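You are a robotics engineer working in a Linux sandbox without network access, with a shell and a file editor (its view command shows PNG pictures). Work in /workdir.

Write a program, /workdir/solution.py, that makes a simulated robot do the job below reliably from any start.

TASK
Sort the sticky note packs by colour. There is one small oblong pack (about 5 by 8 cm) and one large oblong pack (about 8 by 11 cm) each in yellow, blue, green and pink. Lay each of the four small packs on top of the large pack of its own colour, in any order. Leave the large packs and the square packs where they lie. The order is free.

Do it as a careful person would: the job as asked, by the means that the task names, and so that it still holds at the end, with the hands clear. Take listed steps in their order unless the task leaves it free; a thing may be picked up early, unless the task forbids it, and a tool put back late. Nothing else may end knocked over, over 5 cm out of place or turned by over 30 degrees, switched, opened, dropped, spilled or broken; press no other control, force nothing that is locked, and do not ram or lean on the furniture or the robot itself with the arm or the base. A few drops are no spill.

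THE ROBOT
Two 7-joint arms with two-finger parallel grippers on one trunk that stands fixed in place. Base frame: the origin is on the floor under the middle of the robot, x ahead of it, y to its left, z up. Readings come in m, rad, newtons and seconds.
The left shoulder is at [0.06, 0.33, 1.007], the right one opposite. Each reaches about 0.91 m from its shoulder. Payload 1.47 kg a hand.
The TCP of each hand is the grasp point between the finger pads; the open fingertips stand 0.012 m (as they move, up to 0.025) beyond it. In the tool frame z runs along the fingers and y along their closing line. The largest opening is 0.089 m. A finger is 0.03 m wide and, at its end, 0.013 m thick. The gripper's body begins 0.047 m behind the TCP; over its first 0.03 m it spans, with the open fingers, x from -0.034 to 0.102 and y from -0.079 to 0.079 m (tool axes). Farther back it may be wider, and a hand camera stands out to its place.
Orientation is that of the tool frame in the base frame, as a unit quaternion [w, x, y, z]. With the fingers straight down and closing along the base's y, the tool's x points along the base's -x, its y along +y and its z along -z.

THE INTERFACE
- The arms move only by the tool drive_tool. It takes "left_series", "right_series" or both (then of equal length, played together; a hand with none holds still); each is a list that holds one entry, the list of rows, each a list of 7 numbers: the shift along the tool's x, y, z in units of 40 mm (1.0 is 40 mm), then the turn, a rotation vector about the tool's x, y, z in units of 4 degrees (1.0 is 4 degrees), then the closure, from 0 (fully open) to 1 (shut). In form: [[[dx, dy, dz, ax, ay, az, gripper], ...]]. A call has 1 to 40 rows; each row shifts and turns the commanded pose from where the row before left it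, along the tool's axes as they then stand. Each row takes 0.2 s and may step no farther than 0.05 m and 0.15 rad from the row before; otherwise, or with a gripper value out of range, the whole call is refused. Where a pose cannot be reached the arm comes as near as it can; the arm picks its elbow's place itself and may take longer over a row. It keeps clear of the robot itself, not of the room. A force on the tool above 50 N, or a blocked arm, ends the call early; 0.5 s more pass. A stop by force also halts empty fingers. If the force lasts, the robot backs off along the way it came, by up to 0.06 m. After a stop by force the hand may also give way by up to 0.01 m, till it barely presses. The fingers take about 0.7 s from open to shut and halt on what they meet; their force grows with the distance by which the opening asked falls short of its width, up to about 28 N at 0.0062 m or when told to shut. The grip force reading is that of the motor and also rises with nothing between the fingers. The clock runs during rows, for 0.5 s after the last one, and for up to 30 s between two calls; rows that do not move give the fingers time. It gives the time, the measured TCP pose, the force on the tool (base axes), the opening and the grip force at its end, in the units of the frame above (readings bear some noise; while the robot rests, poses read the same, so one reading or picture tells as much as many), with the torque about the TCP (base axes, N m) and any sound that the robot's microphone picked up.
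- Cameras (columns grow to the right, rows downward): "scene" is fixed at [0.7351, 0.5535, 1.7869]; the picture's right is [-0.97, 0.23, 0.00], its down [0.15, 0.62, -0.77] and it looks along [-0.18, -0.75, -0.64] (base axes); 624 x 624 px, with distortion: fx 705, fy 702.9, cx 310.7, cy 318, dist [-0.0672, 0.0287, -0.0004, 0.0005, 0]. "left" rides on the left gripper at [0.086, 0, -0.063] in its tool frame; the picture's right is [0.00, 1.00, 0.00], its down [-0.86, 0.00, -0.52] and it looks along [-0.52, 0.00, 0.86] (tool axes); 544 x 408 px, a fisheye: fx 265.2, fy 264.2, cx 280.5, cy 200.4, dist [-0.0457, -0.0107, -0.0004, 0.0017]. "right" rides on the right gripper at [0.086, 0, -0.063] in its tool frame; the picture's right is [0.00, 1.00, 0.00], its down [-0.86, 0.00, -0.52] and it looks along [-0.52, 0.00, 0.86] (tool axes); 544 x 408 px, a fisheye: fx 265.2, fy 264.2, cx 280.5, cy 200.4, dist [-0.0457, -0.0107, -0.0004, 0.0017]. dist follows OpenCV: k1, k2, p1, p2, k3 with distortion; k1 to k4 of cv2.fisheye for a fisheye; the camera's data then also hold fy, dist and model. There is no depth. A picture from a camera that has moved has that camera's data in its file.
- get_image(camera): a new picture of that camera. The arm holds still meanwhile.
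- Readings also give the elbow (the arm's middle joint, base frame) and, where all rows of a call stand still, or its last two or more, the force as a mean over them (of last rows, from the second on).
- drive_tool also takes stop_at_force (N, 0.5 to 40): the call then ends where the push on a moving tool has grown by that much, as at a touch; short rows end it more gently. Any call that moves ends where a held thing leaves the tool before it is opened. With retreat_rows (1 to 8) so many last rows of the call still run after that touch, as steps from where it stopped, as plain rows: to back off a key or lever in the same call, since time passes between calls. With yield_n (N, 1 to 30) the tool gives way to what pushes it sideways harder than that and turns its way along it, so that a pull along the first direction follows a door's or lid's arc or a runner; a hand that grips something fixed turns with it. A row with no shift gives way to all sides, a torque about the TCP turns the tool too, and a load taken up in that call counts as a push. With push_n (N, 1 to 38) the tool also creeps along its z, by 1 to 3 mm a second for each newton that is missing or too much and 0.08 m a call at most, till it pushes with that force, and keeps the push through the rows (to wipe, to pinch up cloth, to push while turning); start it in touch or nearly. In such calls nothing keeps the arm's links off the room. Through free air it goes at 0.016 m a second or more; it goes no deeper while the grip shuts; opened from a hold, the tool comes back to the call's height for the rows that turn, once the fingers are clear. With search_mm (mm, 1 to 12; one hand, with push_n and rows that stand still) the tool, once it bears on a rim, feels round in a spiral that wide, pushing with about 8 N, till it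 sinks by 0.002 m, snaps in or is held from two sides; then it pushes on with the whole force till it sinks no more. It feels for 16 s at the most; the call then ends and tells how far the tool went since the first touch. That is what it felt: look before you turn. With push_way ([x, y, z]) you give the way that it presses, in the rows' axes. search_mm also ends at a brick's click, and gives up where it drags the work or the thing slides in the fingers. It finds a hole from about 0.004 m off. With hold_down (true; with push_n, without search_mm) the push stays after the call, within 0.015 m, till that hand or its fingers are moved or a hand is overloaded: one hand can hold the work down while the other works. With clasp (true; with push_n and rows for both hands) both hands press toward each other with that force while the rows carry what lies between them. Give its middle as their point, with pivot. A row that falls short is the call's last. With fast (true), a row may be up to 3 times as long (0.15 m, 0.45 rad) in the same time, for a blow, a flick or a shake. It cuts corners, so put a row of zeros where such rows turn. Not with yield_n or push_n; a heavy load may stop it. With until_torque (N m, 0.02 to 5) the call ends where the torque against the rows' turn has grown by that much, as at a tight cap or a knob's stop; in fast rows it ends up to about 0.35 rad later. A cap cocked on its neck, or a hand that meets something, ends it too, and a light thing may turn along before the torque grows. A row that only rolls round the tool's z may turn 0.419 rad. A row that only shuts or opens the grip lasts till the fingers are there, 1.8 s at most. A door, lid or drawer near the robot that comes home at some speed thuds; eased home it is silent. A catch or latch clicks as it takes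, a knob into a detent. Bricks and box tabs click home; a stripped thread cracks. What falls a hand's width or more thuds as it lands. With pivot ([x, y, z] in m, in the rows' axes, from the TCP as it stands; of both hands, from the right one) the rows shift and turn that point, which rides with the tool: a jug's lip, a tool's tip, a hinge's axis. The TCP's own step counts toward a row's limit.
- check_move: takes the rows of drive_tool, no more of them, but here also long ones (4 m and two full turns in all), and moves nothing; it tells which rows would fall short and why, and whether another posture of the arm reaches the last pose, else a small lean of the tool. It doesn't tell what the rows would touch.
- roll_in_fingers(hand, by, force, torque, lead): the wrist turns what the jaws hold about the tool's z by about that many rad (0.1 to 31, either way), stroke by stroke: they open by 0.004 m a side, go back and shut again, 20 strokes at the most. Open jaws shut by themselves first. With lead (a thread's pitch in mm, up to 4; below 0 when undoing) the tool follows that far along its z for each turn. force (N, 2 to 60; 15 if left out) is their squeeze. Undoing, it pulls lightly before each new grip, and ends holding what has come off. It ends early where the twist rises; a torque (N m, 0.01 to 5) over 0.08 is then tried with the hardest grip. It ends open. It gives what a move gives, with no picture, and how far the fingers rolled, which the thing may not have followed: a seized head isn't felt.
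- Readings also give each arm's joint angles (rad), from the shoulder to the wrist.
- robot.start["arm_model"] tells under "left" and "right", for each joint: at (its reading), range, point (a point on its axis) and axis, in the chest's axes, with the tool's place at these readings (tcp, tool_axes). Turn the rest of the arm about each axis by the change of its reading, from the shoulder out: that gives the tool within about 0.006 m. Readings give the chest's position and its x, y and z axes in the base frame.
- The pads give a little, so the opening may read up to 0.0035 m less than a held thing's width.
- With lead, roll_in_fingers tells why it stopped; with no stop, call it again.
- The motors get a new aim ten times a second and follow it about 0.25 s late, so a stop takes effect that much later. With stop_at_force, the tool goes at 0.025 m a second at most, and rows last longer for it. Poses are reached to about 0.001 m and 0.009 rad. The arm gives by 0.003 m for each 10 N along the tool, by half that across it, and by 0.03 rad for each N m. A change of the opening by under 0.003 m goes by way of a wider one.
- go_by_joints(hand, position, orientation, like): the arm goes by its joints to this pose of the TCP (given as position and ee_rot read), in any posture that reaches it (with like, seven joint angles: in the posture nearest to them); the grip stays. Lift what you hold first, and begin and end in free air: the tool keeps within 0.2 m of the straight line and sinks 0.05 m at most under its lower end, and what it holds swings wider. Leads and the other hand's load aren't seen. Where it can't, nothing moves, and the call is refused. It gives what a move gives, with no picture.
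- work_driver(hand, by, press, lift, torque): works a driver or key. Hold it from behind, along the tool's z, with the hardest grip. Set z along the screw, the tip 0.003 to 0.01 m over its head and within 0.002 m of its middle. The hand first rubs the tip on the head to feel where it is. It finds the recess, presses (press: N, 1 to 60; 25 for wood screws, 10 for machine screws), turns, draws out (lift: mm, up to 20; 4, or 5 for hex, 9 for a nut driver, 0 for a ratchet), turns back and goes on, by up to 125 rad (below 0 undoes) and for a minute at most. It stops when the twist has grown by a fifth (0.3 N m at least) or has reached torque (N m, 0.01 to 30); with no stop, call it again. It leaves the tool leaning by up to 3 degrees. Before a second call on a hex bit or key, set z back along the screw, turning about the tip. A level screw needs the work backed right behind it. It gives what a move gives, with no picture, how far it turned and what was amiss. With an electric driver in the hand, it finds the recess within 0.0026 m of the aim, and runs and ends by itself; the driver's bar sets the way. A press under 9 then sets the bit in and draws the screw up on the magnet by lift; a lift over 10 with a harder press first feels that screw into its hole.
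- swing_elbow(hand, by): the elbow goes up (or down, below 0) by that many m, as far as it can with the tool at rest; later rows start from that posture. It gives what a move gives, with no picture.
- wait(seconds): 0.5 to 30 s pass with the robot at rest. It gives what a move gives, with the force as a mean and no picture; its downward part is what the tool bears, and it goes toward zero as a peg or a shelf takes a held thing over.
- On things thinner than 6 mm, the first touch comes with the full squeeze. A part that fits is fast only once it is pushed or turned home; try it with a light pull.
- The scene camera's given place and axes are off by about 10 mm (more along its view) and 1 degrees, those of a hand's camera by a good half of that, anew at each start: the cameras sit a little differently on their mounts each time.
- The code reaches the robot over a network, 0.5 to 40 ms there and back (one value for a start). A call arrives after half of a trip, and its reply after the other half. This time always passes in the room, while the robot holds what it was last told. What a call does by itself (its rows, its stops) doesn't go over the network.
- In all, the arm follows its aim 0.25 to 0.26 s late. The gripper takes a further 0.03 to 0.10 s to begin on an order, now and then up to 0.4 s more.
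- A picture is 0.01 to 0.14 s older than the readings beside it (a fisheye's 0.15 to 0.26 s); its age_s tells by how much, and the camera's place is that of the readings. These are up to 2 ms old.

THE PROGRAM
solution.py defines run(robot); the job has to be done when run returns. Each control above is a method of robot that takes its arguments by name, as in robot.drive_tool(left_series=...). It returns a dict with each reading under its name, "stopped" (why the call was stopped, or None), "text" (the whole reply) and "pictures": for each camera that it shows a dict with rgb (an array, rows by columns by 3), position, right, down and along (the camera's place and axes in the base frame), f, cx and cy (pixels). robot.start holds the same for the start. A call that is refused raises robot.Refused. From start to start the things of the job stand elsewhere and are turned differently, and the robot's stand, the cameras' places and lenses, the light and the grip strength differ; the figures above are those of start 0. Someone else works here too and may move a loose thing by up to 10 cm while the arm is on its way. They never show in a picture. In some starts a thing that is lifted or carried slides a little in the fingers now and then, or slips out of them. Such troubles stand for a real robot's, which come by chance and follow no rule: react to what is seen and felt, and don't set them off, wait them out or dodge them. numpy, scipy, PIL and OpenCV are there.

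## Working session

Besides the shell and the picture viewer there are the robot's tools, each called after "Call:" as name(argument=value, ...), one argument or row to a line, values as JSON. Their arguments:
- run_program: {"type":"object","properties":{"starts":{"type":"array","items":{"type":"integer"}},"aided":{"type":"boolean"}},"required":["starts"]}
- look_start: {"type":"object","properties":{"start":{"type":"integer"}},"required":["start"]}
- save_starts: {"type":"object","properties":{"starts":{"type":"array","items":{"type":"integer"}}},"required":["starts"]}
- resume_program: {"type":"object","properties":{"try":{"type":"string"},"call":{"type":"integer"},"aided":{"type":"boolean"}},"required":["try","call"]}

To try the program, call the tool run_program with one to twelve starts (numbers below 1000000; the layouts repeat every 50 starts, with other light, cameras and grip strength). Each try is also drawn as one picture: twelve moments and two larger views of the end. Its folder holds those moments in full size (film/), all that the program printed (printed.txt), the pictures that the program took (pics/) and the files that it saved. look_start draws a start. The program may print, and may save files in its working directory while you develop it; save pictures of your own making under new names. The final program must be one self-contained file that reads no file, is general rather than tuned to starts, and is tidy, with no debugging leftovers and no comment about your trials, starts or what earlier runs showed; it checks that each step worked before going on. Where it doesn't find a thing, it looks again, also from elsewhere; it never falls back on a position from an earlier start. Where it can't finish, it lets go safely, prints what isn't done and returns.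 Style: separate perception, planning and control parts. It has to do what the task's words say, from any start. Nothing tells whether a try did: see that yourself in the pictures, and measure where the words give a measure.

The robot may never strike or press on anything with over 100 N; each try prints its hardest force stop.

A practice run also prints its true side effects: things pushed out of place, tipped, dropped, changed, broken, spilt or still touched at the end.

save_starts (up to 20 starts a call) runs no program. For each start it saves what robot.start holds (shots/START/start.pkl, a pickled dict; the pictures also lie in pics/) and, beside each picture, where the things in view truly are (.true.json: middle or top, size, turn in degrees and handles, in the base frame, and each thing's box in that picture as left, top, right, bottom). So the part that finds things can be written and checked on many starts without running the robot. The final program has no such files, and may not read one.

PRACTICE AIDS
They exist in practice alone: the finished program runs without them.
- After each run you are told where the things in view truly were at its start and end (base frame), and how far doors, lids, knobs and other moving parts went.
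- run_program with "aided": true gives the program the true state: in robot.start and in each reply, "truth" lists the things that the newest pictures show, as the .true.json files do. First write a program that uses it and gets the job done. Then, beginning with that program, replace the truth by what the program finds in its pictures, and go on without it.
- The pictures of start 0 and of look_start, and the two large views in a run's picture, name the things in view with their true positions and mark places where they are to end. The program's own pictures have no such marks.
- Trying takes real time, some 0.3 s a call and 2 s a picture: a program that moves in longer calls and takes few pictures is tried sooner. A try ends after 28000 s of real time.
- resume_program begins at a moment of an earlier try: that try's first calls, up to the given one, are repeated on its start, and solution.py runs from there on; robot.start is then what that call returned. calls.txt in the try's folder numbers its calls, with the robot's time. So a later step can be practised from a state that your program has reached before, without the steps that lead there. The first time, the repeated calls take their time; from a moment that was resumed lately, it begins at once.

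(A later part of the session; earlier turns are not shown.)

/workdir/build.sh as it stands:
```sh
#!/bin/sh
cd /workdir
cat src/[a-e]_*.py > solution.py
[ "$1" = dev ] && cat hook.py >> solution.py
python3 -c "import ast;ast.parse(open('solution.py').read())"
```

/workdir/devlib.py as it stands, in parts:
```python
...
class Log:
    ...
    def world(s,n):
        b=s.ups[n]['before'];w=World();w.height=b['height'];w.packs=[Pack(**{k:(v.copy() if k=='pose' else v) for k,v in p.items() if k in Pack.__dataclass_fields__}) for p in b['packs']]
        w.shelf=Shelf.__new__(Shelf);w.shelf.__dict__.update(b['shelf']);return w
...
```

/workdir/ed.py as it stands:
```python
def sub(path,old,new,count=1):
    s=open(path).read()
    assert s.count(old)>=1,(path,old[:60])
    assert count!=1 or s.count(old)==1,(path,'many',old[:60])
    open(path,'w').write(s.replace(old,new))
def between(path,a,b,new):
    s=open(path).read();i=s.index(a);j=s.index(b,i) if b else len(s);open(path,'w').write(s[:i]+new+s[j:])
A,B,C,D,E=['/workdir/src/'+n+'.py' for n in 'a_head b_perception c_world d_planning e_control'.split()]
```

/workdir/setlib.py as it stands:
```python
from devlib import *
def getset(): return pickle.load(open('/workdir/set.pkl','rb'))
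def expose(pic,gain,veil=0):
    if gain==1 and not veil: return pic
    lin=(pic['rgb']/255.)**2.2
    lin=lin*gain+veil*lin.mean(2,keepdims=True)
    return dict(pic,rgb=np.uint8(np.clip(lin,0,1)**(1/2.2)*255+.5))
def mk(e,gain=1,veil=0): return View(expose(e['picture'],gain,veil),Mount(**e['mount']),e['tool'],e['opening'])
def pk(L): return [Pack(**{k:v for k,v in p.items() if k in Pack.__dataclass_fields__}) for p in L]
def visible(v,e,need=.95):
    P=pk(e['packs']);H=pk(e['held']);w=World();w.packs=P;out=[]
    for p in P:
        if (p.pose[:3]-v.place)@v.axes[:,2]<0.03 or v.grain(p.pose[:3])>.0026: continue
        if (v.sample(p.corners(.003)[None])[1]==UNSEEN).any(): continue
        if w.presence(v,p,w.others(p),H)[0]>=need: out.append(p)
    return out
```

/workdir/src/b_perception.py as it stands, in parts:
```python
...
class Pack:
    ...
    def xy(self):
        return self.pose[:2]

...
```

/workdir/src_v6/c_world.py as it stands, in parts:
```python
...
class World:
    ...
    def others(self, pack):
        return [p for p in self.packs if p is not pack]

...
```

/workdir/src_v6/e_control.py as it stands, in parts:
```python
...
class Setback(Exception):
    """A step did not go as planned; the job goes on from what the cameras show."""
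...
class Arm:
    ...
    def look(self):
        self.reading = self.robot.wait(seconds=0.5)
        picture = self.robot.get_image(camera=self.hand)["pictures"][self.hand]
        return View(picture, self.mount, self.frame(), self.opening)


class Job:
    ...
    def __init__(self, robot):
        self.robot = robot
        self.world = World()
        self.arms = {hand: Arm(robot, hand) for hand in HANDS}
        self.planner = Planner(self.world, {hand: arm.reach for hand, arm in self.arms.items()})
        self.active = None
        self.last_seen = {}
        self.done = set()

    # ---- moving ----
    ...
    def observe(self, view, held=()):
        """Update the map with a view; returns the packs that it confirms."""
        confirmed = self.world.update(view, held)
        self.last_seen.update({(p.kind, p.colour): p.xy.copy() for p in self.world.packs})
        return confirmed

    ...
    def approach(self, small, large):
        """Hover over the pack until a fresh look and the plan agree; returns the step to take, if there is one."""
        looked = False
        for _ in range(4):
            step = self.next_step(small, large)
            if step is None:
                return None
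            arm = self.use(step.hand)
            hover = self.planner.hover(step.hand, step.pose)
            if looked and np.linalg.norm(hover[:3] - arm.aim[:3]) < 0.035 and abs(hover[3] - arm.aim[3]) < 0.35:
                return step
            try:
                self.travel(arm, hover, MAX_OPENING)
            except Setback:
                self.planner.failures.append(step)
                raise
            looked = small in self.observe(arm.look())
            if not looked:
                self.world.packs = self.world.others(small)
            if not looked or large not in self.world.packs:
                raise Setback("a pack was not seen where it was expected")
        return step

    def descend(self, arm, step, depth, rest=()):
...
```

View /workdir/view/show.png

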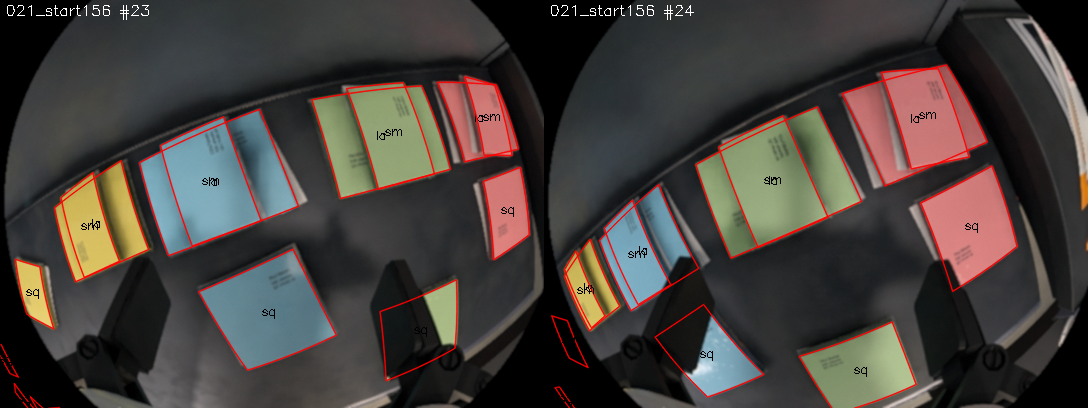

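```bash
cd /workdir && export OMP_NUM_THREADS=1 OPENBLAS_NUM_THREADS=1 && python3 - <<'E'
from ed import *
sub(E,'''        self.last_seen = {}
''','''        self.last_seen = {}
        self.unclear_spots = []     # where a small pack's outline did not show from close above
''')
sub(E,'''            looked = small in self.observe(arm.look())
            if not looked:
                self.world.packs = self.world.others(small)
            if not looked or large not in self.world.packs:
                raise Setback("a pack was not seen where it was expected")
        return step
''','''            looked = self.see_below(arm, small)
            if not looked or large not in self.world.packs:
                raise Setback("a pack was not seen where it was expected")
        return step

    def see_below(self, arm, small):
        """Look whether a pack still lies under the hand; if not, it has to be searched for.

        Its colour is proof enough at a spot where such a search has found it again before.
        """
        if small in self.observe(arm.look()):
            return True
        if small in self.world.packs and any(np.linalg.norm(small.xy - spot) < 0.004 for spot in self.unclear_spots):
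            return True
        self.unclear_spots.append(small.xy.copy())
        self.world.packs = self.world.others(small)
        return False
''')
E
./build.sh dev; (python3 t_lab.py 11 0 & python3 t_lab.py 11 1; wait) 2>&1 | cut -c1-700
```

```text
real58 {'ok': 55, 'found': 141, 'none': 90, 'missed': 4} err mm [1.9 4.  6.9] 1.6s/view
  bad 0  
  miss 4 4_start58#5:sqg 4_start58#11:sqg 4_start58#16:sqg 4_start58#28:sqg
plain {'ok': 170, 'found': 168, 'missed': 2} err mm [0.5 1.9 6.4] 1.3s/view
  bad 0  
  miss 1 8_start14#6:smb
x2.2 {'ok': 139, 'found': 166, 'missed': 4, 'none': 31} err mm [0.7 2.2 6.4] 1.4s/view
  bad 0  
  miss 3 8_start14#6:smb 1_start12#81:lay 1_start20#44:smg
x4 {'none': 125, 'found': 159, 'ok': 45, 'missed': 11} err mm [1.5 4.4 9. ] 1.6s/view
  bad 11 F:8_start1#39:smg[0.74 0.17] F:8_start17#17:smy[ 0.24 -0.77] F:1_start12#70:smg[0.64 0.17] D:1_start18#99:lag>smg F:1_start20#22:smy[ 0.47 -0.16] F:1_start20#77:smg[0.64 0.17] F:1_start3#10:smy[ 0.57 -0.15] F:1_start3#87:smp[0.73 0.05] F:3_start52#24:smy[ 0.69 -0.66] D:4_start54#22:lay>sqy F:4_start61#13:smy[ 0.49 -0.17] 
  miss 5 8_start14#6:smb 1_start12#15:smp 1_start12#81:lay 1_start20#44:smg 3_start75#8:smp
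dim {'ok': 168, 'found': 164, 'missed': 6, 'none': 2} err mm [0.5 1.9 6.6] 1.1s/view
  bad 0  
  miss 4 8_start14#6:smb 1_start12#81:lay 4_start53#11:lag 4_start54#11:lag
```

```bash
cd /workdir && export OMP_NUM_THREADS=1 OPENBLAS_NUM_THREADS=1 && (python3 t_drop.py 011_start12 011_start18 & python3 t_drop.py 011_start20 011_start3; wait) 2>&1 | cut -c1-400; cat t_sketch.py | head -40
```

```text
011_start20 {'uok': 17, 'rok': 19, 'miss': 3, 'BAD': 0} 35g:miss/t0 43g:miss/t11 67y:miss/t0
011_start3 {'uok': 35, 'rok': 17, 'miss': 2, 'BAD': 0} 35g:miss/t0 47g:miss/t9
011_start12 {'uok': 34, 'rok': 15, 'miss': 2, 'BAD': 0} 32g:miss/t0 40g:miss/t12
011_start18 {'uok': 39, 'rok': 18, 'miss': 3, 'BAD': 0} 36g:miss/t0 40g:miss/t0 81y:miss/t0
from devlib import *
import types
S=sorted(map(int,os.listdir('shots')))[int(sys.argv[1])::2];E=[]
for s in S:
    d=load(s);T=labelled(s);R,o=shelf(s);t0=time.time()
    sight=[];ok=False
    for k,cam in enumerate(['scene','left','right']):
        sight+=[f.pack for f in detect_packs(startview(d,cam),.93)]
        packs=Job.main_group(merge_sightings(sight))
        if sum(p.kind=='large' for p in packs)>=3 and len(packs)>=8: ok=True;break
    if not ok: print(s,'NO SKETCH',len(packs));continue
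    sh=Shelf(packs,.06)
    face=wrap(sh.facing-np.arctan2(R[1,0],R[0,0]))/DEG
    pan=[sh.depth((R@[.79,y,0]+o)[:2]) for y in(0,.6)];st=sh.along((R@[.7,-.045,0]+o)[:2])
    bad=[]
    for p in packs:
        m=min(T,key=lambda t:np.hypot(*(p.xy-t['centre'][:2]))+(.03 if t['colour']!=p.colour else 0));e=np.hypot(*(p.xy-m['centre'][:2]))
        if not(e<.07 and (m['kind'],m['colour'])==(p.kind,p.colour)) and (p.kind!='square' or e<.04): bad.append(f"{p.kind[:2]}-{p.colour[0]}{p.xy.round(2)}({m['kind'][:2]}{m['colour'][0]} {e:.2f})")
    miss=[k_[0]+c[0] for k_ in('small','large') for c in COLOURS if not any((p.kind,p.colour)==(k_,c) for p in packs)]
    E.append([face,*pan,st,sh.length,time.time()-t0])
    if bad or miss or k or abs(face)>6 or max(np.abs(pan))>.05 or abs(st)>.05: print(s,'views',k+1,bad,miss,np.round(E[-1],3))
print(np.percentile(E,[0,50,100],axis=0).round(3))
```

```bash
cd /workdir && export OMP_NUM_THREADS=1 OPENBLAS_NUM_THREADS=1 && ls shots | wc -l; (python3 t_sketch.py 0 & python3 t_sketch.py 1; wait) 2>&1 | cut -c1-300
```

```text
110
15 views 1 ['la-p[ 0.58 -0.  ](sqp 0.02)'] [] [-0.268  0.01   0.013  0.018  0.989  2.575]
25 views 1 [] ['lp'] [-4.812 -0.037  0.013  0.011  1.006  3.632]
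51 views 1 [] ['lp'] [-0.336  0.013  0.017  0.011  1.048  5.152]
74 views 1 ['la-p[0.53 0.  ](sqp 0.02)'] [] [-0.31   0.012  0.015  0.015  1.009  3.191]
79 views 1 [] [] [0.563 0.055 0.049 0.024 1.091 5.189]
157 views 1 ['la-p[0.51 0.05](sqp 0.04)'] [] [-0.993 -0.022 -0.012 -0.032  1.025  4.346]
167 views 1 [] ['lp'] [ 4.129  0.059  0.016 -0.16   0.944  3.635]
169 views 1 ['la-p[0.59 0.01](sqp 0.02)'] [] [4.005 0.048 0.006 0.01  0.986 5.685]
177 views 1 [] [] [-0.363  0.051  0.054  0.014  1.073  3.887]
179 views 1 [] ['lp'] [ 1.076  0.03   0.019 -0.114  0.959  2.943]
[[-4.812e+00 -4.100e-02 -2.700e-02 -1.600e-01  9.320e-01  2.575e+00]
 [-5.910e-01  6.000e-03  1.200e-02 -4.000e-03  9.890e-01  4.464e+00]
 [ 4.129e+00  5.900e-02  5.400e-02  2.700e-02  1.091e+00  7.692e+00]]
6 views 1 [] ['lp'] [ 0.288 -0.006 -0.009 -0.016  1.035  4.101]
10 views 1 [] ['lp'] [ 4.755  0.033 -0.017 -0.138  0.953  3.529]
50 views 1 [] ['lp'] [-6.660e-01 -3.000e-03  4.000e-03 -1.290e-01  9.360e-01  3.156e+00]
67 NO SKETCH 14
100 views 3 ['sm-p[ 0.36 -0.77](sqp 0.02)'] [] [-1.013  0.014  0.024  0.011  1.064  9.392]
102 views 1 ['la-p[ 0.34 -0.86](lap 0.09)'] [] [-0.459  0.039  0.043  0.037  1.112  4.434]
110 views 3 [] ['lg'] [ 4.523e+00  4.400e-02 -3.000e-03  8.000e-03  1.083e+00  8.402e+00]
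126 views 1 [] ['lp'] [ 3.533  0.087  0.05  -0.117  1.001  3.65 ]
152 views 1 ['la-p[ 0.34 -0.84](lap 0.10)'] [] [-0.184 -0.015 -0.013  0.021  1.092  4.782]
162 views 1 ['la-y[0.57 0.43](lay 0.08)'] [] [-7.704 -0.053  0.027 -0.041  0.919  4.769]
178 views 1 ['sq-y[0.39 0.71](sqg 0.01)'] ['sg'] [-8.470e-01  3.000e-03  1.200e-02 -7.000e-03  9.920e-01  3.431e+00]
[[-7.704e+00 -5.300e-02 -1.800e-02 -1.380e-01  9.190e-01  2.248e+00]
 [-8.540e-01  4.000e-03  1.300e-02 -6.000e-03  9.960e-01  4.374e+00]
 [ 4.755e+00  8.700e-02  5.000e-02  3.700e-02  1.112e+00  9.392e+00]]
```

Call:
run_program(
  starts=[164,226,227,228,229,250,251,253,254,255,256,257],
  aided=true,
)

```text
start 164: the program ran to its end; ended at 336 s after 231 calls; force stops 0; side effects: none; picture: runs/025_start164/film.png
truly, at the start (base frame, m): small sticky note pack middle [0.643, 0.393, 0.925], turned 125.0 degrees; large sticky note pack middle [0.887, 0.193, 0.925], turned -84.0 degrees; small sticky note pack middle [0.899, 0.316, 0.933], turned -18.0 degrees; large sticky note pack middle [0.888, 0.072, 0.925], turned -86.0 degrees; small sticky note pack middle [0.893, 0.417, 0.925], turned -4.0 degrees; large sticky note pack middle [0.861, -0.053, 0.925], turned 2.0 degrees; small sticky note pack middle [0.462, 0.452, 0.925], turned 94.0 degrees; large sticky note pack middle [0.882, -0.181, 0.925], turned -94.0 degrees; square sticky note pack middle [0.569, 0.632, 0.925], turned -111.0 degrees; square sticky note pack middle [0.578, 0.758, 0.925], turned -57.0 degrees; square sticky note pack middle [0.588, 0.509, 0.925], turned -73.0 degrees; square sticky note pack middle [0.715, -0.051, 0.925], turned -94.0 degrees
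truly, at the end (base frame, m): small sticky note pack middle [0.884, 0.191, 0.935], turned -175.0 degrees; large sticky note pack middle [0.887, 0.193, 0.925], turned -84.0 degrees; small sticky note pack middle [0.888, 0.075, 0.935], turned 5.0 degrees; large sticky note pack middle [0.889, 0.072, 0.925], turned -86.0 degrees; small sticky note pack middle [0.853, -0.052, 0.935], turned -25.0 degrees; large sticky note pack middle [0.861, -0.053, 0.925], turned 2.0 degrees; small sticky note pack middle [0.883, -0.188, 0.935], turned -14.0 degrees; large sticky note pack middle [0.882, -0.181, 0.925], turned -94.0 degrees; square sticky note pack middle [0.588, 0.509, 0.925], turned -73.0 degrees; square sticky note pack middle [0.569, 0.632, 0.925], turned -111.0 degrees; face mask pouch middle [0.742, -0.496, 1.001], turned -98.0 degrees; face mask pouch middle [0.736, -0.388, 1.003], turned -94.0 degrees; arm sleeve pack middle [0.736, -0.682, 1.035], turned -93.0 degrees; arm sleeve pack middle [0.76, -0.626, 1.016], turned -92.0 degrees
yellow: the fingers did not close on the pack
Done: each small pack lies on the large pack of its colour.
t=336s cpu=81s calls=231 views=32 h=0.9202

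start 226: the program ran to its end; ended at 278 s after 209 calls; force stops 0; side effects: none; picture: runs/025_start226/film.png
truly, at the start (base frame, m): small sticky note pack middle [0.527, -0.115, 0.925], turned 100.0 degrees; large sticky note pack middle [0.693, -0.561, 0.925], turned -129.0 degrees; small sticky note pack middle [0.789, -0.483, 0.933], turned -63.0 degrees; large sticky note pack middle [0.609, -0.648, 0.925], turned -130.0 degrees; small sticky note pack middle [0.893, -0.363, 0.925], turned 58.0 degrees; large sticky note pack middle [0.512, -0.741, 0.925], turned -138.0 degrees; small sticky note pack middle [0.655, 0.039, 0.925], turned -156.0 degrees; large sticky note pack middle [0.425, -0.822, 0.925], turned -139.0 degrees; square sticky note pack middle [0.399, -0.612, 0.925], turned -139.0 degrees; square sticky note pack middle [0.531, -0.577, 0.925], turned -126.0 degrees; bottle cap middle [0.448, -0.535, 0.826], turned -134.0 degrees; bottle cap middle [0.493, -0.49, 0.826], turned -136.0 degrees; bottle cap middle [0.403, -0.58, 0.826], turned -139.0 degrees; bottle cap middle [0.537, -0.445, 0.826], turned -132.0 degrees; bottle cap middle [0.358, -0.625, 0.826], turned -130.0 degrees; bottle cap middle [0.313, -0.67, 0.826], turned -135.0 degrees
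truly, at the end (base frame, m): small sticky note pack middle [0.696, -0.562, 0.935], turned -39.0 degrees; large sticky note pack middle [0.693, -0.561, 0.925], turned -129.0 degrees; small sticky note pack middle [0.61, -0.646, 0.935], turned -41.0 degrees; large sticky note pack middle [0.609, -0.648, 0.925], turned -130.0 degrees; small sticky note pack middle [0.512, -0.74, 0.935], turned -42.0 degrees; large sticky note pack middle [0.512, -0.741, 0.925], turned -138.0 degrees; small sticky note pack middle [0.427, -0.822, 0.935], turned 121.0 degrees; large sticky note pack middle [0.425, -0.822, 0.925], turned -139.0 degrees; square sticky note pack middle [0.399, -0.612, 0.925], turned -139.0 degrees; square sticky note pack middle [0.531, -0.577, 0.925], turned -126.0 degrees; bottle cap middle [0.448, -0.535, 0.826], turned -134.0 degrees; square sticky note pack middle [0.356, -0.754, 0.925], turned -138.0 degrees; bottle cap middle [0.403, -0.58, 0.826], turned -139.0 degrees; bottle cap middle [0.493, -0.49, 0.826], turned -136.0 degrees; bottle cap middle [0.358, -0.625, 0.826], turned -130.0 degrees; bottle cap middle [0.537, -0.445, 0.826], turned -132.0 degrees
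Done: each small pack lies on the large pack of its colour.
t=278s cpu=52s calls=209 views=26 h=0.9199

start 227: the program ran to its end; ended at 302 s after 230 calls; force stops 0; side effects: none; picture: runs/025_start227/film.png
truly, at the start (base frame, m): small sticky note pack middle [0.267, 0.616, 0.925], turned 22.0 degrees; large sticky note pack middle [0.687, 0.394, 0.925], turned -84.0 degrees; small sticky note pack middle [0.699, 0.516, 0.933], turned -18.0 degrees; large sticky note pack middle [0.688, 0.272, 0.925], turned -85.0 degrees; small sticky note pack middle [0.691, 0.673, 0.925], turned -115.0 degrees; large sticky note pack middle [0.686, 0.138, 0.925], turned -93.0 degrees; small sticky note pack middle [0.217, 0.722, 0.925], turned 71.0 degrees; large sticky note pack middle [0.682, 0.019, 0.925], turned -94.0 degrees; square sticky note pack middle [0.515, 0.149, 0.925], turned -94.0 degrees; square sticky note pack middle [0.585, 0.019, 0.925], turned -93.0 degrees; face mask pouch middle [0.536, -0.188, 1.003], turned -94.0 degrees; bottle cap middle [0.495, 0.047, 0.826], turned -90.0 degrees; bottle cap middle [0.495, -0.016, 0.826], turned -86.0 degrees; face mask pouch middle [0.587, -0.171, 0.998], turned -92.0 degrees; bottle cap middle [0.495, 0.111, 0.826], turned -85.0 degrees; bottle cap middle [0.495, 0.174, 0.826], turned -94.0 degrees
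truly, at the end (base frame, m): small sticky note pack middle [0.685, 0.393, 0.935], turned -174.0 degrees; large sticky note pack middle [0.687, 0.393, 0.925], turned -84.0 degrees; small sticky note pack middle [0.689, 0.275, 0.935], turned 14.0 degrees; large sticky note pack middle [0.689, 0.272, 0.925], turned -85.0 degrees; small sticky note pack middle [0.689, 0.14, 0.935], turned -179.0 degrees; large sticky note pack middle [0.686, 0.138, 0.925], turned -93.0 degrees; small sticky note pack middle [0.682, 0.013, 0.935], turned -14.0 degrees; large sticky note pack middle [0.682, 0.019, 0.925], turned -94.0 degrees; arm sleeve pack middle [0.536, -0.482, 1.035], turned -93.0 degrees; arm sleeve pack middle [0.56, -0.426, 1.016], turned -92.0 degrees; arm sleeve pack middle [0.583, -0.436, 0.998], turned -96.0 degrees; arm sleeve pack middle [0.617, -0.621, 1.045], turned -85.0 degrees; arm sleeve pack middle [0.616, -0.601, 1.024], turned -91.0 degrees; face mask pouch middle [0.543, -0.296, 1.001], turned -98.0 degrees; arm sleeve pack middle [0.612, -0.592, 1.002], turned -88.0 degrees; arm sleeve pack middle [0.616, -0.6, 0.981], turned -92.0 degrees
yellow: a finger landed on something
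yellow: a pack was not seen where it was expected
Done: each small pack lies on the large pack of its colour.
t=302s cpu=51s calls=230 views=29 h=0.9212

start 228: the program ran to its end; ended at 244 s after 190 calls; force stops 0; side effects: none; picture: runs/025_start228/film.png
truly, at the start (base frame, m): small sticky note pack middle [0.45, 0.589, 0.925], turned 176.0 degrees; large sticky note pack middle [0.687, 0.393, 0.925], turned -84.0 degrees; small sticky note pack middle [0.699, 0.516, 0.933], turned -18.0 degrees; large sticky note pack middle [0.688, 0.272, 0.925], turned -86.0 degrees; small sticky note pack middle [0.687, 0.671, 0.925], turned 130.0 degrees; large sticky note pack middle [0.686, 0.138, 0.925], turned -93.0 degrees; small sticky note pack middle [0.264, 0.706, 0.925], turned -98.0 degrees; large sticky note pack middle [0.682, 0.019, 0.925], turned -94.0 degrees; square sticky note pack middle [0.515, 0.149, 0.925], turned -94.0 degrees; square sticky note pack middle [0.585, 0.019, 0.925], turned -93.0 degrees; face mask pouch middle [0.536, -0.188, 1.003], turned -94.0 degrees; square sticky note pack middle [0.583, 0.267, 0.925], turned -81.0 degrees; face mask pouch middle [0.587, -0.171, 0.998], turned -92.0 degrees; face mask pouch middle [0.626, -0.178, 0.996], turned -93.0 degrees; face mask pouch middle [0.542, -0.296, 1.001], turned -98.0 degrees; rice wine bottle middle [0.495, 0.047, 0.731], turned -90.0 degrees
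truly, at the end (base frame, m): small sticky note pack middle [0.685, 0.393, 0.935], turned -174.0 degrees; large sticky note pack middle [0.687, 0.393, 0.925], turned -84.0 degrees; small sticky note pack middle [0.689, 0.277, 0.935], turned 14.0 degrees; large sticky note pack middle [0.689, 0.272, 0.925], turned -86.0 degrees; small sticky note pack middle [0.69, 0.141, 0.935], turned 174.0 degrees; large sticky note pack middle [0.686, 0.138, 0.925], turned -93.0 degrees; small sticky note pack middle [0.683, 0.019, 0.935], turned 166.0 degrees; large sticky note pack middle [0.683, 0.019, 0.925], turned -94.0 degrees; arm sleeve pack middle [0.536, -0.482, 1.035], turned -93.0 degrees; arm sleeve pack middle [0.56, -0.426, 1.016], turned -92.0 degrees; arm sleeve pack middle [0.583, -0.436, 0.998], turned -96.0 degrees; arm sleeve pack middle [0.616, -0.621, 1.045], turned -85.0 degrees; arm sleeve pack middle [0.616, -0.601, 1.024], turned -91.0 degrees; face mask pouch middle [0.542, -0.296, 1.001], turned -98.0 degrees; arm sleeve pack middle [0.612, -0.592, 1.002], turned -88.0 degrees; face mask pouch middle [0.638, -0.393, 0.985], turned -90.0 degrees
Done: each small pack lies on the large pack of its colour.
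t=244s cpu=47s calls=190 views=25 h=0.9208

start 229: the program ran to its end; ended at 326 s after 263 calls; force stops 0; side effects: none; picture: runs/025_start229/film.png
truly, at the start (base frame, m): small sticky note pack middle [0.519, -0.179, 0.925], turned 17.0 degrees; large sticky note pack middle [0.693, -0.632, 0.925], turned -129.0 degrees; small sticky note pack middle [0.789, -0.554, 0.933], turned -63.0 degrees; large sticky note pack middle [0.609, -0.718, 0.925], turned -130.0 degrees; small sticky note pack middle [0.856, -0.478, 0.925], turned -49.0 degrees; large sticky note pack middle [0.512, -0.812, 0.925], turned -138.0 degrees; small sticky note pack middle [0.641, -0.032, 0.925], turned -73.0 degrees; large sticky note pack middle [0.425, -0.893, 0.925], turned -139.0 degrees; square sticky note pack middle [0.531, -0.648, 0.925], turned -126.0 degrees; square sticky note pack middle [0.399, -0.683, 0.925], turned -139.0 degrees; bottle cap middle [0.537, -0.516, 0.826], turned -132.0 degrees; bottle cap middle [0.493, -0.561, 0.826], turned -136.0 degrees; bottle cap middle [0.499, -0.629, 0.826], turned -135.0 degrees; square sticky note pack middle [0.772, -0.488, 0.925], turned -150.0 degrees; square sticky note pack middle [0.705, -0.197, 0.925], turned -118.0 degrees
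truly, at the end (base frame, m): small sticky note pack middle [0.695, -0.633, 0.935], turned -39.0 degrees; large sticky note pack middle [0.693, -0.632, 0.925], turned -129.0 degrees; small sticky note pack middle [0.612, -0.716, 0.935], turned -41.0 degrees; large sticky note pack middle [0.609, -0.718, 0.925], turned -130.0 degrees; small sticky note pack middle [0.513, -0.808, 0.935], turned -52.0 degrees; large sticky note pack middle [0.512, -0.812, 0.925], turned -138.0 degrees; small sticky note pack middle [0.426, -0.897, 0.935], turned 81.0 degrees; large sticky note pack middle [0.425, -0.893, 0.925], turned -139.0 degrees; square sticky note pack middle [0.399, -0.683, 0.925], turned -139.0 degrees; square sticky note pack middle [0.531, -0.648, 0.925], turned -126.0 degrees; bottle cap middle [0.493, -0.561, 0.826], turned -136.0 degrees; bottle cap middle [0.537, -0.516, 0.826], turned -132.0 degrees; bottle cap middle [0.499, -0.629, 0.826], turned -135.0 degrees
pink: the fingers did not close on the pack
pink: the pack slipped out of the fingers
pink: the pack slipped out of the fingers
Done: each small pack lies on the large pack of its colour.
t=326s cpu=61s calls=263 views=32 h=0.9197

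start 250: the program ran to its end; ended at 236 s after 178 calls; force stops 0; side effects: none; picture: runs/025_start250/film.png
truly, at the start (base frame, m): small sticky note pack middle [0.56, -0.139, 0.925], turned -24.0 degrees; large sticky note pack middle [0.693, -0.561, 0.925], turned -129.0 degrees; small sticky note pack middle [0.789, -0.483, 0.933], turned -63.0 degrees; large sticky note pack middle [0.609, -0.648, 0.925], turned -130.0 degrees; small sticky note pack middle [0.856, -0.407, 0.925], turned -49.0 degrees; large sticky note pack middle [0.512, -0.741, 0.925], turned -138.0 degrees; small sticky note pack middle [0.548, -0.003, 0.925], turned 139.0 degrees; large sticky note pack middle [0.425, -0.822, 0.925], turned -139.0 degrees; square sticky note pack middle [0.399, -0.612, 0.925], turned -139.0 degrees; square sticky note pack middle [0.531, -0.577, 0.925], turned -126.0 degrees; bottle cap middle [0.448, -0.535, 0.826], turned -134.0 degrees; bottle cap middle [0.403, -0.58, 0.826], turned -139.0 degrees; bottle cap middle [0.493, -0.49, 0.826], turned -136.0 degrees; bottle cap middle [0.358, -0.625, 0.826], turned -130.0 degrees; bottle cap middle [0.537, -0.445, 0.826], turned -132.0 degrees; square sticky note pack middle [0.356, -0.754, 0.925], turned -138.0 degrees
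truly, at the end (base frame, m): small sticky note pack middle [0.696, -0.562, 0.935], turned -39.0 degrees; large sticky note pack middle [0.694, -0.561, 0.925], turned -129.0 degrees; small sticky note pack middle [0.61, -0.645, 0.935], turned -41.0 degrees; large sticky note pack middle [0.608, -0.648, 0.925], turned -130.0 degrees; small sticky note pack middle [0.512, -0.74, 0.935], turned -49.0 degrees; large sticky note pack middle [0.512, -0.741, 0.925], turned -138.0 degrees; small sticky note pack middle [0.425, -0.822, 0.935], turned 131.0 degrees; large sticky note pack middle [0.425, -0.822, 0.925], turned -139.0 degrees; square sticky note pack middle [0.399, -0.612, 0.925], turned -139.0 degrees; square sticky note pack middle [0.531, -0.577, 0.925], turned -126.0 degrees; bottle cap middle [0.448, -0.535, 0.826], turned -134.0 degrees; square sticky note pack middle [0.356, -0.754, 0.925], turned -138.0 degrees; bottle cap middle [0.403, -0.58, 0.826], turned -139.0 degrees; bottle cap middle [0.493, -0.49, 0.826], turned -136.0 degrees; bottle cap middle [0.358, -0.625, 0.826], turned -130.0 degrees; bottle cap middle [0.537, -0.445, 0.826], turned -132.0 degrees
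Done: each small pack lies on the large pack of its colour.
t=236s cpu=46s calls=178 views=25 h=0.9194

start 251: the program ran to its end; ended at 217 s after 156 calls; force stops 0; side effects: none; picture: runs/025_start251/film.png
truly, at the start (base frame, m): small sticky note pack middle [0.434, 0.595, 0.925], turned 20.0 degrees; large sticky note pack middle [0.737, 0.393, 0.925], turned -84.0 degrees; small sticky note pack middle [0.749, 0.516, 0.933], turned -18.0 degrees; large sticky note pack middle [0.738, 0.272, 0.925], turned -86.0 degrees; small sticky note pack middle [0.707, 0.662, 0.925], turned -19.0 degrees; large sticky note pack middle [0.736, 0.138, 0.925], turned -93.0 degrees; small sticky note pack middle [0.275, 0.687, 0.925], turned -83.0 degrees; large sticky note pack middle [0.732, 0.019, 0.925], turned -94.0 degrees; square sticky note pack middle [0.565, 0.149, 0.925], turned -94.0 degrees; face mask pouch middle [0.586, -0.188, 1.003], turned -94.0 degrees; square sticky note pack middle [0.438, 0.709, 0.925], turned -73.0 degrees; square sticky note pack middle [0.635, 0.019, 0.925], turned -93.0 degrees; face mask pouch middle [0.637, -0.171, 0.998], turned -92.0 degrees; face mask pouch middle [0.676, -0.178, 0.996], turned -93.0 degrees; square sticky note pack middle [0.691, 0.55, 0.925], turned -105.0 degrees; face mask pouch middle [0.592, -0.296, 1.001], turned -98.0 degrees
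truly, at the end (base frame, m): small sticky note pack middle [0.74, 0.393, 0.935], turned 6.0 degrees; large sticky note pack middle [0.737, 0.393, 0.925], turned -84.0 degrees; small sticky note pack middle [0.739, 0.274, 0.935], turned 4.0 degrees; large sticky note pack middle [0.738, 0.272, 0.925], turned -86.0 degrees; small sticky note pack middle [0.734, 0.14, 0.935], turned -3.0 degrees; large sticky note pack middle [0.736, 0.138, 0.925], turned -93.0 degrees; small sticky note pack middle [0.734, 0.02, 0.935], turned 165.0 degrees; large sticky note pack middle [0.732, 0.019, 0.925], turned -94.0 degrees; arm sleeve pack middle [0.586, -0.482, 1.035], turned -93.0 degrees; arm sleeve pack middle [0.61, -0.426, 1.016], turned -92.0 degrees; arm sleeve pack middle [0.633, -0.436, 0.998], turned -96.0 degrees; arm sleeve pack middle [0.666, -0.621, 1.045], turned -85.0 degrees; face mask pouch middle [0.592, -0.296, 1.001], turned -98.0 degrees; arm sleeve pack middle [0.666, -0.601, 1.024], turned -91.0 degrees; arm sleeve pack middle [0.662, -0.592, 1.002], turned -88.0 degrees; square sticky note pack middle [0.438, 0.709, 0.925], turned -73.0 degrees
Done: each small pack lies on the large pack of its colour.
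t=217s cpu=43s calls=156 views=25 h=0.9198

start 253: the program ran to its end; ended at 266 s after 210 calls; force stops 0; side effects: none; picture: runs/025_start253/film.png
truly, at the start (base frame, m): small sticky note pack middle [0.385, 0.589, 0.925], turned 11.0 degrees; large sticky note pack middle [0.737, 0.394, 0.925], turned -84.0 degrees; small sticky note pack middle [0.749, 0.516, 0.933], turned -18.0 degrees; large sticky note pack middle [0.738, 0.272, 0.925], turned -85.0 degrees; small sticky note pack middle [0.743, 0.617, 0.925], turned -4.0 degrees; large sticky note pack middle [0.736, 0.138, 0.925], turned -93.0 degrees; small sticky note pack middle [0.243, 0.645, 0.925], turned 124.0 degrees; large sticky note pack middle [0.732, 0.019, 0.925], turned -94.0 degrees; square sticky note pack middle [0.437, 0.709, 0.925], turned -73.0 degrees; square sticky note pack middle [0.419, 0.832, 0.925], turned -111.0 degrees; square sticky note pack middle [0.565, 0.149, 0.925], turned -94.0 degrees; face mask pouch middle [0.586, -0.188, 1.003], turned -94.0 degrees; square sticky note pack middle [0.428, 0.959, 0.925], turned -57.0 degrees; square sticky note pack middle [0.635, 0.019, 0.925], turned -93.0 degrees; face mask pouch middle [0.637, -0.171, 0.998], turned -92.0 degrees; bottle cap middle [0.545, 0.047, 0.826], turned -90.0 degrees
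truly, at the end (base frame, m): small sticky note pack middle [0.74, 0.394, 0.935], turned 5.0 degrees; large sticky note pack middle [0.737, 0.394, 0.925], turned -84.0 degrees; small sticky note pack middle [0.738, 0.275, 0.935], turned 4.0 degrees; large sticky note pack middle [0.738, 0.272, 0.925], turned -86.0 degrees; small sticky note pack middle [0.735, 0.139, 0.935], turned -10.0 degrees; large sticky note pack middle [0.736, 0.138, 0.925], turned -93.0 degrees; small sticky note pack middle [0.731, 0.015, 0.935], turned -14.0 degrees; large sticky note pack middle [0.732, 0.019, 0.925], turned -94.0 degrees; arm sleeve pack middle [0.586, -0.482, 1.035], turned -93.0 degrees; arm sleeve pack middle [0.61, -0.426, 1.016], turned -92.0 degrees; arm sleeve pack middle [0.633, -0.436, 0.998], turned -96.0 degrees; arm sleeve pack middle [0.667, -0.621, 1.045], turned -85.0 degrees; face mask pouch middle [0.593, -0.296, 1.001], turned -98.0 degrees; arm sleeve pack middle [0.666, -0.601, 1.024], turned -91.0 degrees; arm sleeve pack middle [0.662, -0.592, 1.002], turned -88.0 degrees; square sticky note pack middle [0.437, 0.709, 0.925], turned -73.0 degrees
pink: the pack slipped out of the fingers
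yellow: the pack slipped out of the fingers
Done: each small pack lies on the large pack of its colour.
t=266s cpu=45s calls=210 views=30 h=0.9211

start 254: the program ran to its end; ended at 1630 s after 1600 calls; force stops 0; side effects: none; picture: runs/025_start254/film.png
truly, at the start (base frame, m): small sticky note pack middle [0.507, 0.57, 0.925], turned 115.0 degrees; large sticky note pack middle [0.737, 0.394, 0.925], turned -84.0 degrees; small sticky note pack middle [0.749, 0.516, 0.933], turned -18.0 degrees; large sticky note pack middle [0.738, 0.272, 0.925], turned -85.0 degrees; small sticky note pack middle [0.743, 0.617, 0.925], turned -4.0 degrees; large sticky note pack middle [0.716, 0.141, 0.925], turned 2.0 degrees; small sticky note pack middle [0.312, 0.674, 0.925], turned 122.0 degrees; large sticky note pack middle [0.732, 0.019, 0.925], turned -94.0 degrees; square sticky note pack middle [0.437, 0.709, 0.925], turned -73.0 degrees; square sticky note pack middle [0.691, 0.55, 0.925], turned -105.0 degrees; square sticky note pack middle [0.565, 0.149, 0.925], turned -94.0 degrees; square sticky note pack middle [0.419, 0.832, 0.925], turned -111.0 degrees; face mask pouch middle [0.586, -0.188, 1.003], turned -94.0 degrees; square sticky note pack middle [0.633, 0.267, 0.925], turned -81.0 degrees; square sticky note pack middle [0.635, 0.019, 0.925], turned -93.0 degrees; face mask pouch middle [0.637, -0.171, 0.998], turned -92.0 degrees
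truly, at the end (base frame, m): small sticky note pack middle [0.741, 0.395, 0.935], turned 6.0 degrees; large sticky note pack middle [0.737, 0.393, 0.925], turned -84.0 degrees; small sticky note pack middle [0.738, 0.276, 0.935], turned 4.0 degrees; large sticky note pack middle [0.739, 0.272, 0.925], turned -85.0 degrees; small sticky note pack middle [0.607, 0.114, 0.935], turned 14.0 degrees; large sticky note pack middle [0.717, 0.14, 0.925], turned 2.0 degrees; small sticky note pack middle [0.733, 0.013, 0.935], turned -14.0 degrees; large sticky note pack middle [0.732, 0.019, 0.925], turned -94.0 degrees; arm sleeve pack middle [0.586, -0.482, 1.035], turned -93.0 degrees; arm sleeve pack middle [0.61, -0.426, 1.016], turned -92.0 degrees; arm sleeve pack middle [0.633, -0.436, 0.998], turned -96.0 degrees; face mask pouch middle [0.593, -0.296, 1.001], turned -98.0 degrees; arm sleeve pack middle [0.667, -0.621, 1.045], turned -85.0 degrees; arm sleeve pack middle [0.666, -0.601, 1.024], turned -91.0 degrees; arm sleeve pack middle [0.662, -0.592, 1.002], turned -88.0 degrees; square sticky note pack middle [0.437, 0.709, 0.925], turned -73.0 degrees
where it was expected
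green: a pack was not seen where it was expected
green: a pack was not seen where it was expected
green: the large pack was not seen where it was expected
green: a finger landed on something
green: a finger landed on something
green: the large pack was not seen where it was expected
green: a finger landed on something
green: a finger landed on something
green: a pack was not seen where it was expected
green: a pack was not seen where it was expected
green: a pack was not seen where it was expected
green: a pack was not seen where it was expected
green: a pack was not seen where it was expected
green: a finger landed on something
green: a finger landed on something
green: a pack was not seen where it was expected
green: the large pack was not seen where it was expected
green: a pack was not seen where it was expected
green: a pack was not seen where it was expected
green: a pack was not seen where it was expected
green: a pack was not seen where it was expected
green: a pack was not seen where it was expected
green: a pack was not seen where it was expected
green: a pack was not seen where it was expected
green: a pack was not seen where it was expected
green: a finger landed on something
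green: a pack was not seen where it was expected
green: the large pack was not seen where it was expected
green: a pack was not seen where it was expected
green: a finger landed on something
green: a pack was not seen where it was expected
green: a pack was not seen where it was expected
green: the large pack was not seen where it was expected
green: the large pack was not seen where it was expected
green: a pack was not seen where it was expected
green: a finger landed on something
green: a pack was not seen where it was expected
green: a finger landed on something
green: a pack was not seen where it was expected
green: a finger landed on something
green: a pack was not seen where it was expected
green: a pack was not seen where it was expected
green: a pack was not seen where it was expected
green: the large pack was not seen where it was expected
green: a pack was not seen where it was expected
green: a finger landed on something
green: a finger landed on something
green: the large pack was not seen where it was expected
green: a finger landed on something
green: a finger landed on something
green: a finger landed on something
Not done: no small pack was seen on its large pack for yellow, blue, green.
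t=1630s cpu=314s calls=1600 views=238 h=0.9212

start 255: the program ran to its end; ended at 254 s after 199 calls; force stops 0; side effects: none; picture: runs/025_start255/film.png
truly, at the start (base frame, m): small sticky note pack middle [0.289, 0.597, 0.925], turned -87.0 degrees; large sticky note pack middle [0.637, 0.393, 0.925], turned -84.0 degrees; small sticky note pack middle [0.649, 0.516, 0.933], turned -18.0 degrees; large sticky note pack middle [0.638, 0.272, 0.925], turned -86.0 degrees; small sticky note pack middle [0.643, 0.617, 0.925], turned -4.0 degrees; large sticky note pack middle [0.636, 0.138, 0.925], turned -93.0 degrees; small sticky note pack middle [0.163, 0.652, 0.925], turned -56.0 degrees; large sticky note pack middle [0.632, 0.019, 0.925], turned -94.0 degrees; square sticky note pack middle [0.465, 0.149, 0.925], turned -94.0 degrees; face mask pouch middle [0.486, -0.188, 1.003], turned -94.0 degrees; square sticky note pack middle [0.535, 0.019, 0.925], turned -93.0 degrees; face mask pouch middle [0.537, -0.171, 0.998], turned -92.0 degrees; bottle cap middle [0.445, 0.047, 0.826], turned -90.0 degrees; bottle cap middle [0.445, -0.016, 0.826], turned -86.0 degrees; bottle cap middle [0.445, 0.111, 0.826], turned -85.0 degrees; face mask pouch middle [0.576, -0.178, 0.996], turned -93.0 degrees
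truly, at the end (base frame, m): small sticky note pack middle [0.634, 0.393, 0.935], turned -174.0 degrees; large sticky note pack middle [0.637, 0.393, 0.925], turned -84.0 degrees; small sticky note pack middle [0.639, 0.275, 0.935], turned 5.0 degrees; large sticky note pack middle [0.638, 0.272, 0.925], turned -86.0 degrees; small sticky note pack middle [0.633, 0.139, 0.935], turned -9.0 degrees; large sticky note pack middle [0.636, 0.138, 0.925], turned -93.0 degrees; small sticky note pack middle [0.634, 0.02, 0.935], turned 166.0 degrees; large sticky note pack middle [0.633, 0.019, 0.925], turned -94.0 degrees; arm sleeve pack middle [0.486, -0.482, 1.035], turned -93.0 degrees; arm sleeve pack middle [0.51, -0.426, 1.016], turned -92.0 degrees; arm sleeve pack middle [0.533, -0.436, 0.998], turned -96.0 degrees; arm sleeve pack middle [0.566, -0.621, 1.045], turned -85.0 degrees; arm sleeve pack middle [0.566, -0.601, 1.024], turned -91.0 degrees; arm sleeve pack middle [0.562, -0.592, 1.002], turned -88.0 degrees; face mask pouch middle [0.492, -0.296, 1.001], turned -98.0 degrees; face mask pouch middle [0.588, -0.393, 0.985], turned -90.0 degrees
pink: a finger landed on something
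pink: a pack was not seen where it was expected
Done: each small pack lies on the large pack of its colour.
t=254s cpu=46s calls=199 views=27 h=0.9209

start 256: the program ran to its end; ended at 228 s after 172 calls; force stops 0; side effects: none; picture: runs/025_start256/film.png
truly, at the start (base frame, m): small sticky note pack middle [0.472, 0.585, 0.925], turned 24.0 degrees; large sticky note pack middle [0.687, 0.394, 0.925], turned -84.0 degrees; small sticky note pack middle [0.699, 0.516, 0.933], turned -18.0 degrees; large sticky note pack middle [0.688, 0.272, 0.925], turned -85.0 degrees; small sticky note pack middle [0.692, 0.668, 0.925], turned 170.0 degrees; large sticky note pack middle [0.686, 0.138, 0.925], turned -93.0 degrees; small sticky note pack middle [0.292, 0.695, 0.925], turned -85.0 degrees; large sticky note pack middle [0.682, 0.019, 0.925], turned -94.0 degrees; square sticky note pack middle [0.641, 0.55, 0.925], turned -105.0 degrees; square sticky note pack middle [0.387, 0.709, 0.925], turned -73.0 degrees; square sticky note pack middle [0.583, 0.267, 0.925], turned -81.0 degrees; face mask pouch middle [0.536, -0.188, 1.003], turned -94.0 degrees; square sticky note pack middle [0.515, 0.149, 0.925], turned -94.0 degrees; face mask pouch middle [0.587, -0.171, 0.998], turned -92.0 degrees; square sticky note pack middle [0.585, 0.019, 0.925], turned -93.0 degrees; face mask pouch middle [0.626, -0.178, 0.996], turned -93.0 degrees
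truly, at the end (base frame, m): small sticky note pack middle [0.69, 0.395, 0.935], turned 6.0 degrees; large sticky note pack middle [0.687, 0.394, 0.925], turned -84.0 degrees; small sticky note pack middle [0.689, 0.275, 0.935], turned 5.0 degrees; large sticky note pack middle [0.688, 0.272, 0.925], turned -85.0 degrees; small sticky note pack middle [0.688, 0.139, 0.935], turned 177.0 degrees; large sticky note pack middle [0.686, 0.138, 0.925], turned -93.0 degrees; small sticky note pack middle [0.682, 0.018, 0.935], turned 166.0 degrees; large sticky note pack middle [0.682, 0.019, 0.925], turned -94.0 degrees; arm sleeve pack middle [0.536, -0.482, 1.035], turned -93.0 degrees; arm sleeve pack middle [0.56, -0.426, 1.016], turned -92.0 degrees; arm sleeve pack middle [0.583, -0.436, 0.998], turned -96.0 degrees; arm sleeve pack middle [0.617, -0.621, 1.045], turned -85.0 degrees; arm sleeve pack middle [0.616, -0.601, 1.024], turned -91.0 degrees; arm sleeve pack middle [0.612, -0.592, 1.002], turned -88.0 degrees; face mask pouch middle [0.543, -0.296, 1.001], turned -98.0 degrees; arm sleeve pack middle [0.616, -0.6, 0.981], turned -92.0 degrees
Done: each small pack lies on the large pack of its colour.
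t=228s cpu=45s calls=172 views=25 h=0.9206

start 257: the program ran to its end; ended at 224 s after 172 calls; force stops 0; side effects: none; picture: runs/025_start257/film.png
truly, at the start (base frame, m): small sticky note pack middle [0.238, 0.64, 0.925], turned 94.0 degrees; large sticky note pack middle [0.637, 0.393, 0.925], turned -84.0 degrees; small sticky note pack middle [0.649, 0.516, 0.933], turned -18.0 degrees; large sticky note pack middle [0.638, 0.272, 0.925], turned -86.0 degrees; small sticky note pack middle [0.643, 0.617, 0.925], turned -4.0 degrees; large sticky note pack middle [0.636, 0.138, 0.925], turned -93.0 degrees; small sticky note pack middle [0.197, 0.744, 0.925], turned 86.0 degrees; large sticky note pack middle [0.632, 0.019, 0.925], turned -94.0 degrees; square sticky note pack middle [0.465, 0.149, 0.925], turned -94.0 degrees; face mask pouch middle [0.486, -0.188, 1.003], turned -94.0 degrees; square sticky note pack middle [0.535, 0.019, 0.925], turned -93.0 degrees; face mask pouch middle [0.537, -0.171, 0.998], turned -92.0 degrees; bottle cap middle [0.445, 0.047, 0.826], turned -90.0 degrees; bottle cap middle [0.445, -0.016, 0.826], turned -86.0 degrees; square sticky note pack middle [0.338, 0.709, 0.925], turned -73.0 degrees; square sticky note pack middle [0.319, 0.832, 0.925], turned -111.0 degrees
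truly, at the end (base frame, m): small sticky note pack middle [0.641, 0.394, 0.935], turned 6.0 degrees; large sticky note pack middle [0.637, 0.393, 0.925], turned -84.0 degrees; small sticky note pack middle [0.639, 0.275, 0.935], turned 5.0 degrees; large sticky note pack middle [0.639, 0.272, 0.925], turned -86.0 degrees; small sticky note pack middle [0.636, 0.138, 0.935], turned -11.0 degrees; large sticky note pack middle [0.636, 0.138, 0.925], turned -93.0 degrees; small sticky note pack middle [0.631, 0.013, 0.935], turned -15.0 degrees; large sticky note pack middle [0.632, 0.019, 0.925], turned -94.0 degrees; arm sleeve pack middle [0.486, -0.482, 1.035], turned -93.0 degrees; arm sleeve pack middle [0.51, -0.426, 1.016], turned -92.0 degrees; arm sleeve pack middle [0.533, -0.436, 0.998], turned -96.0 degrees; arm sleeve pack middle [0.566, -0.621, 1.045], turned -85.0 degrees; arm sleeve pack middle [0.566, -0.601, 1.024], turned -91.0 degrees; arm sleeve pack middle [0.562, -0.592, 1.002], turned -88.0 degrees; face mask pouch middle [0.492, -0.296, 1.001], turned -98.0 degrees; face mask pouch middle [0.588, -0.393, 0.985], turned -90.0 degrees
Done: each small pack lies on the large pack of its colour.
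t=224s cpu=43s calls=172 views=25 h=0.9206
```

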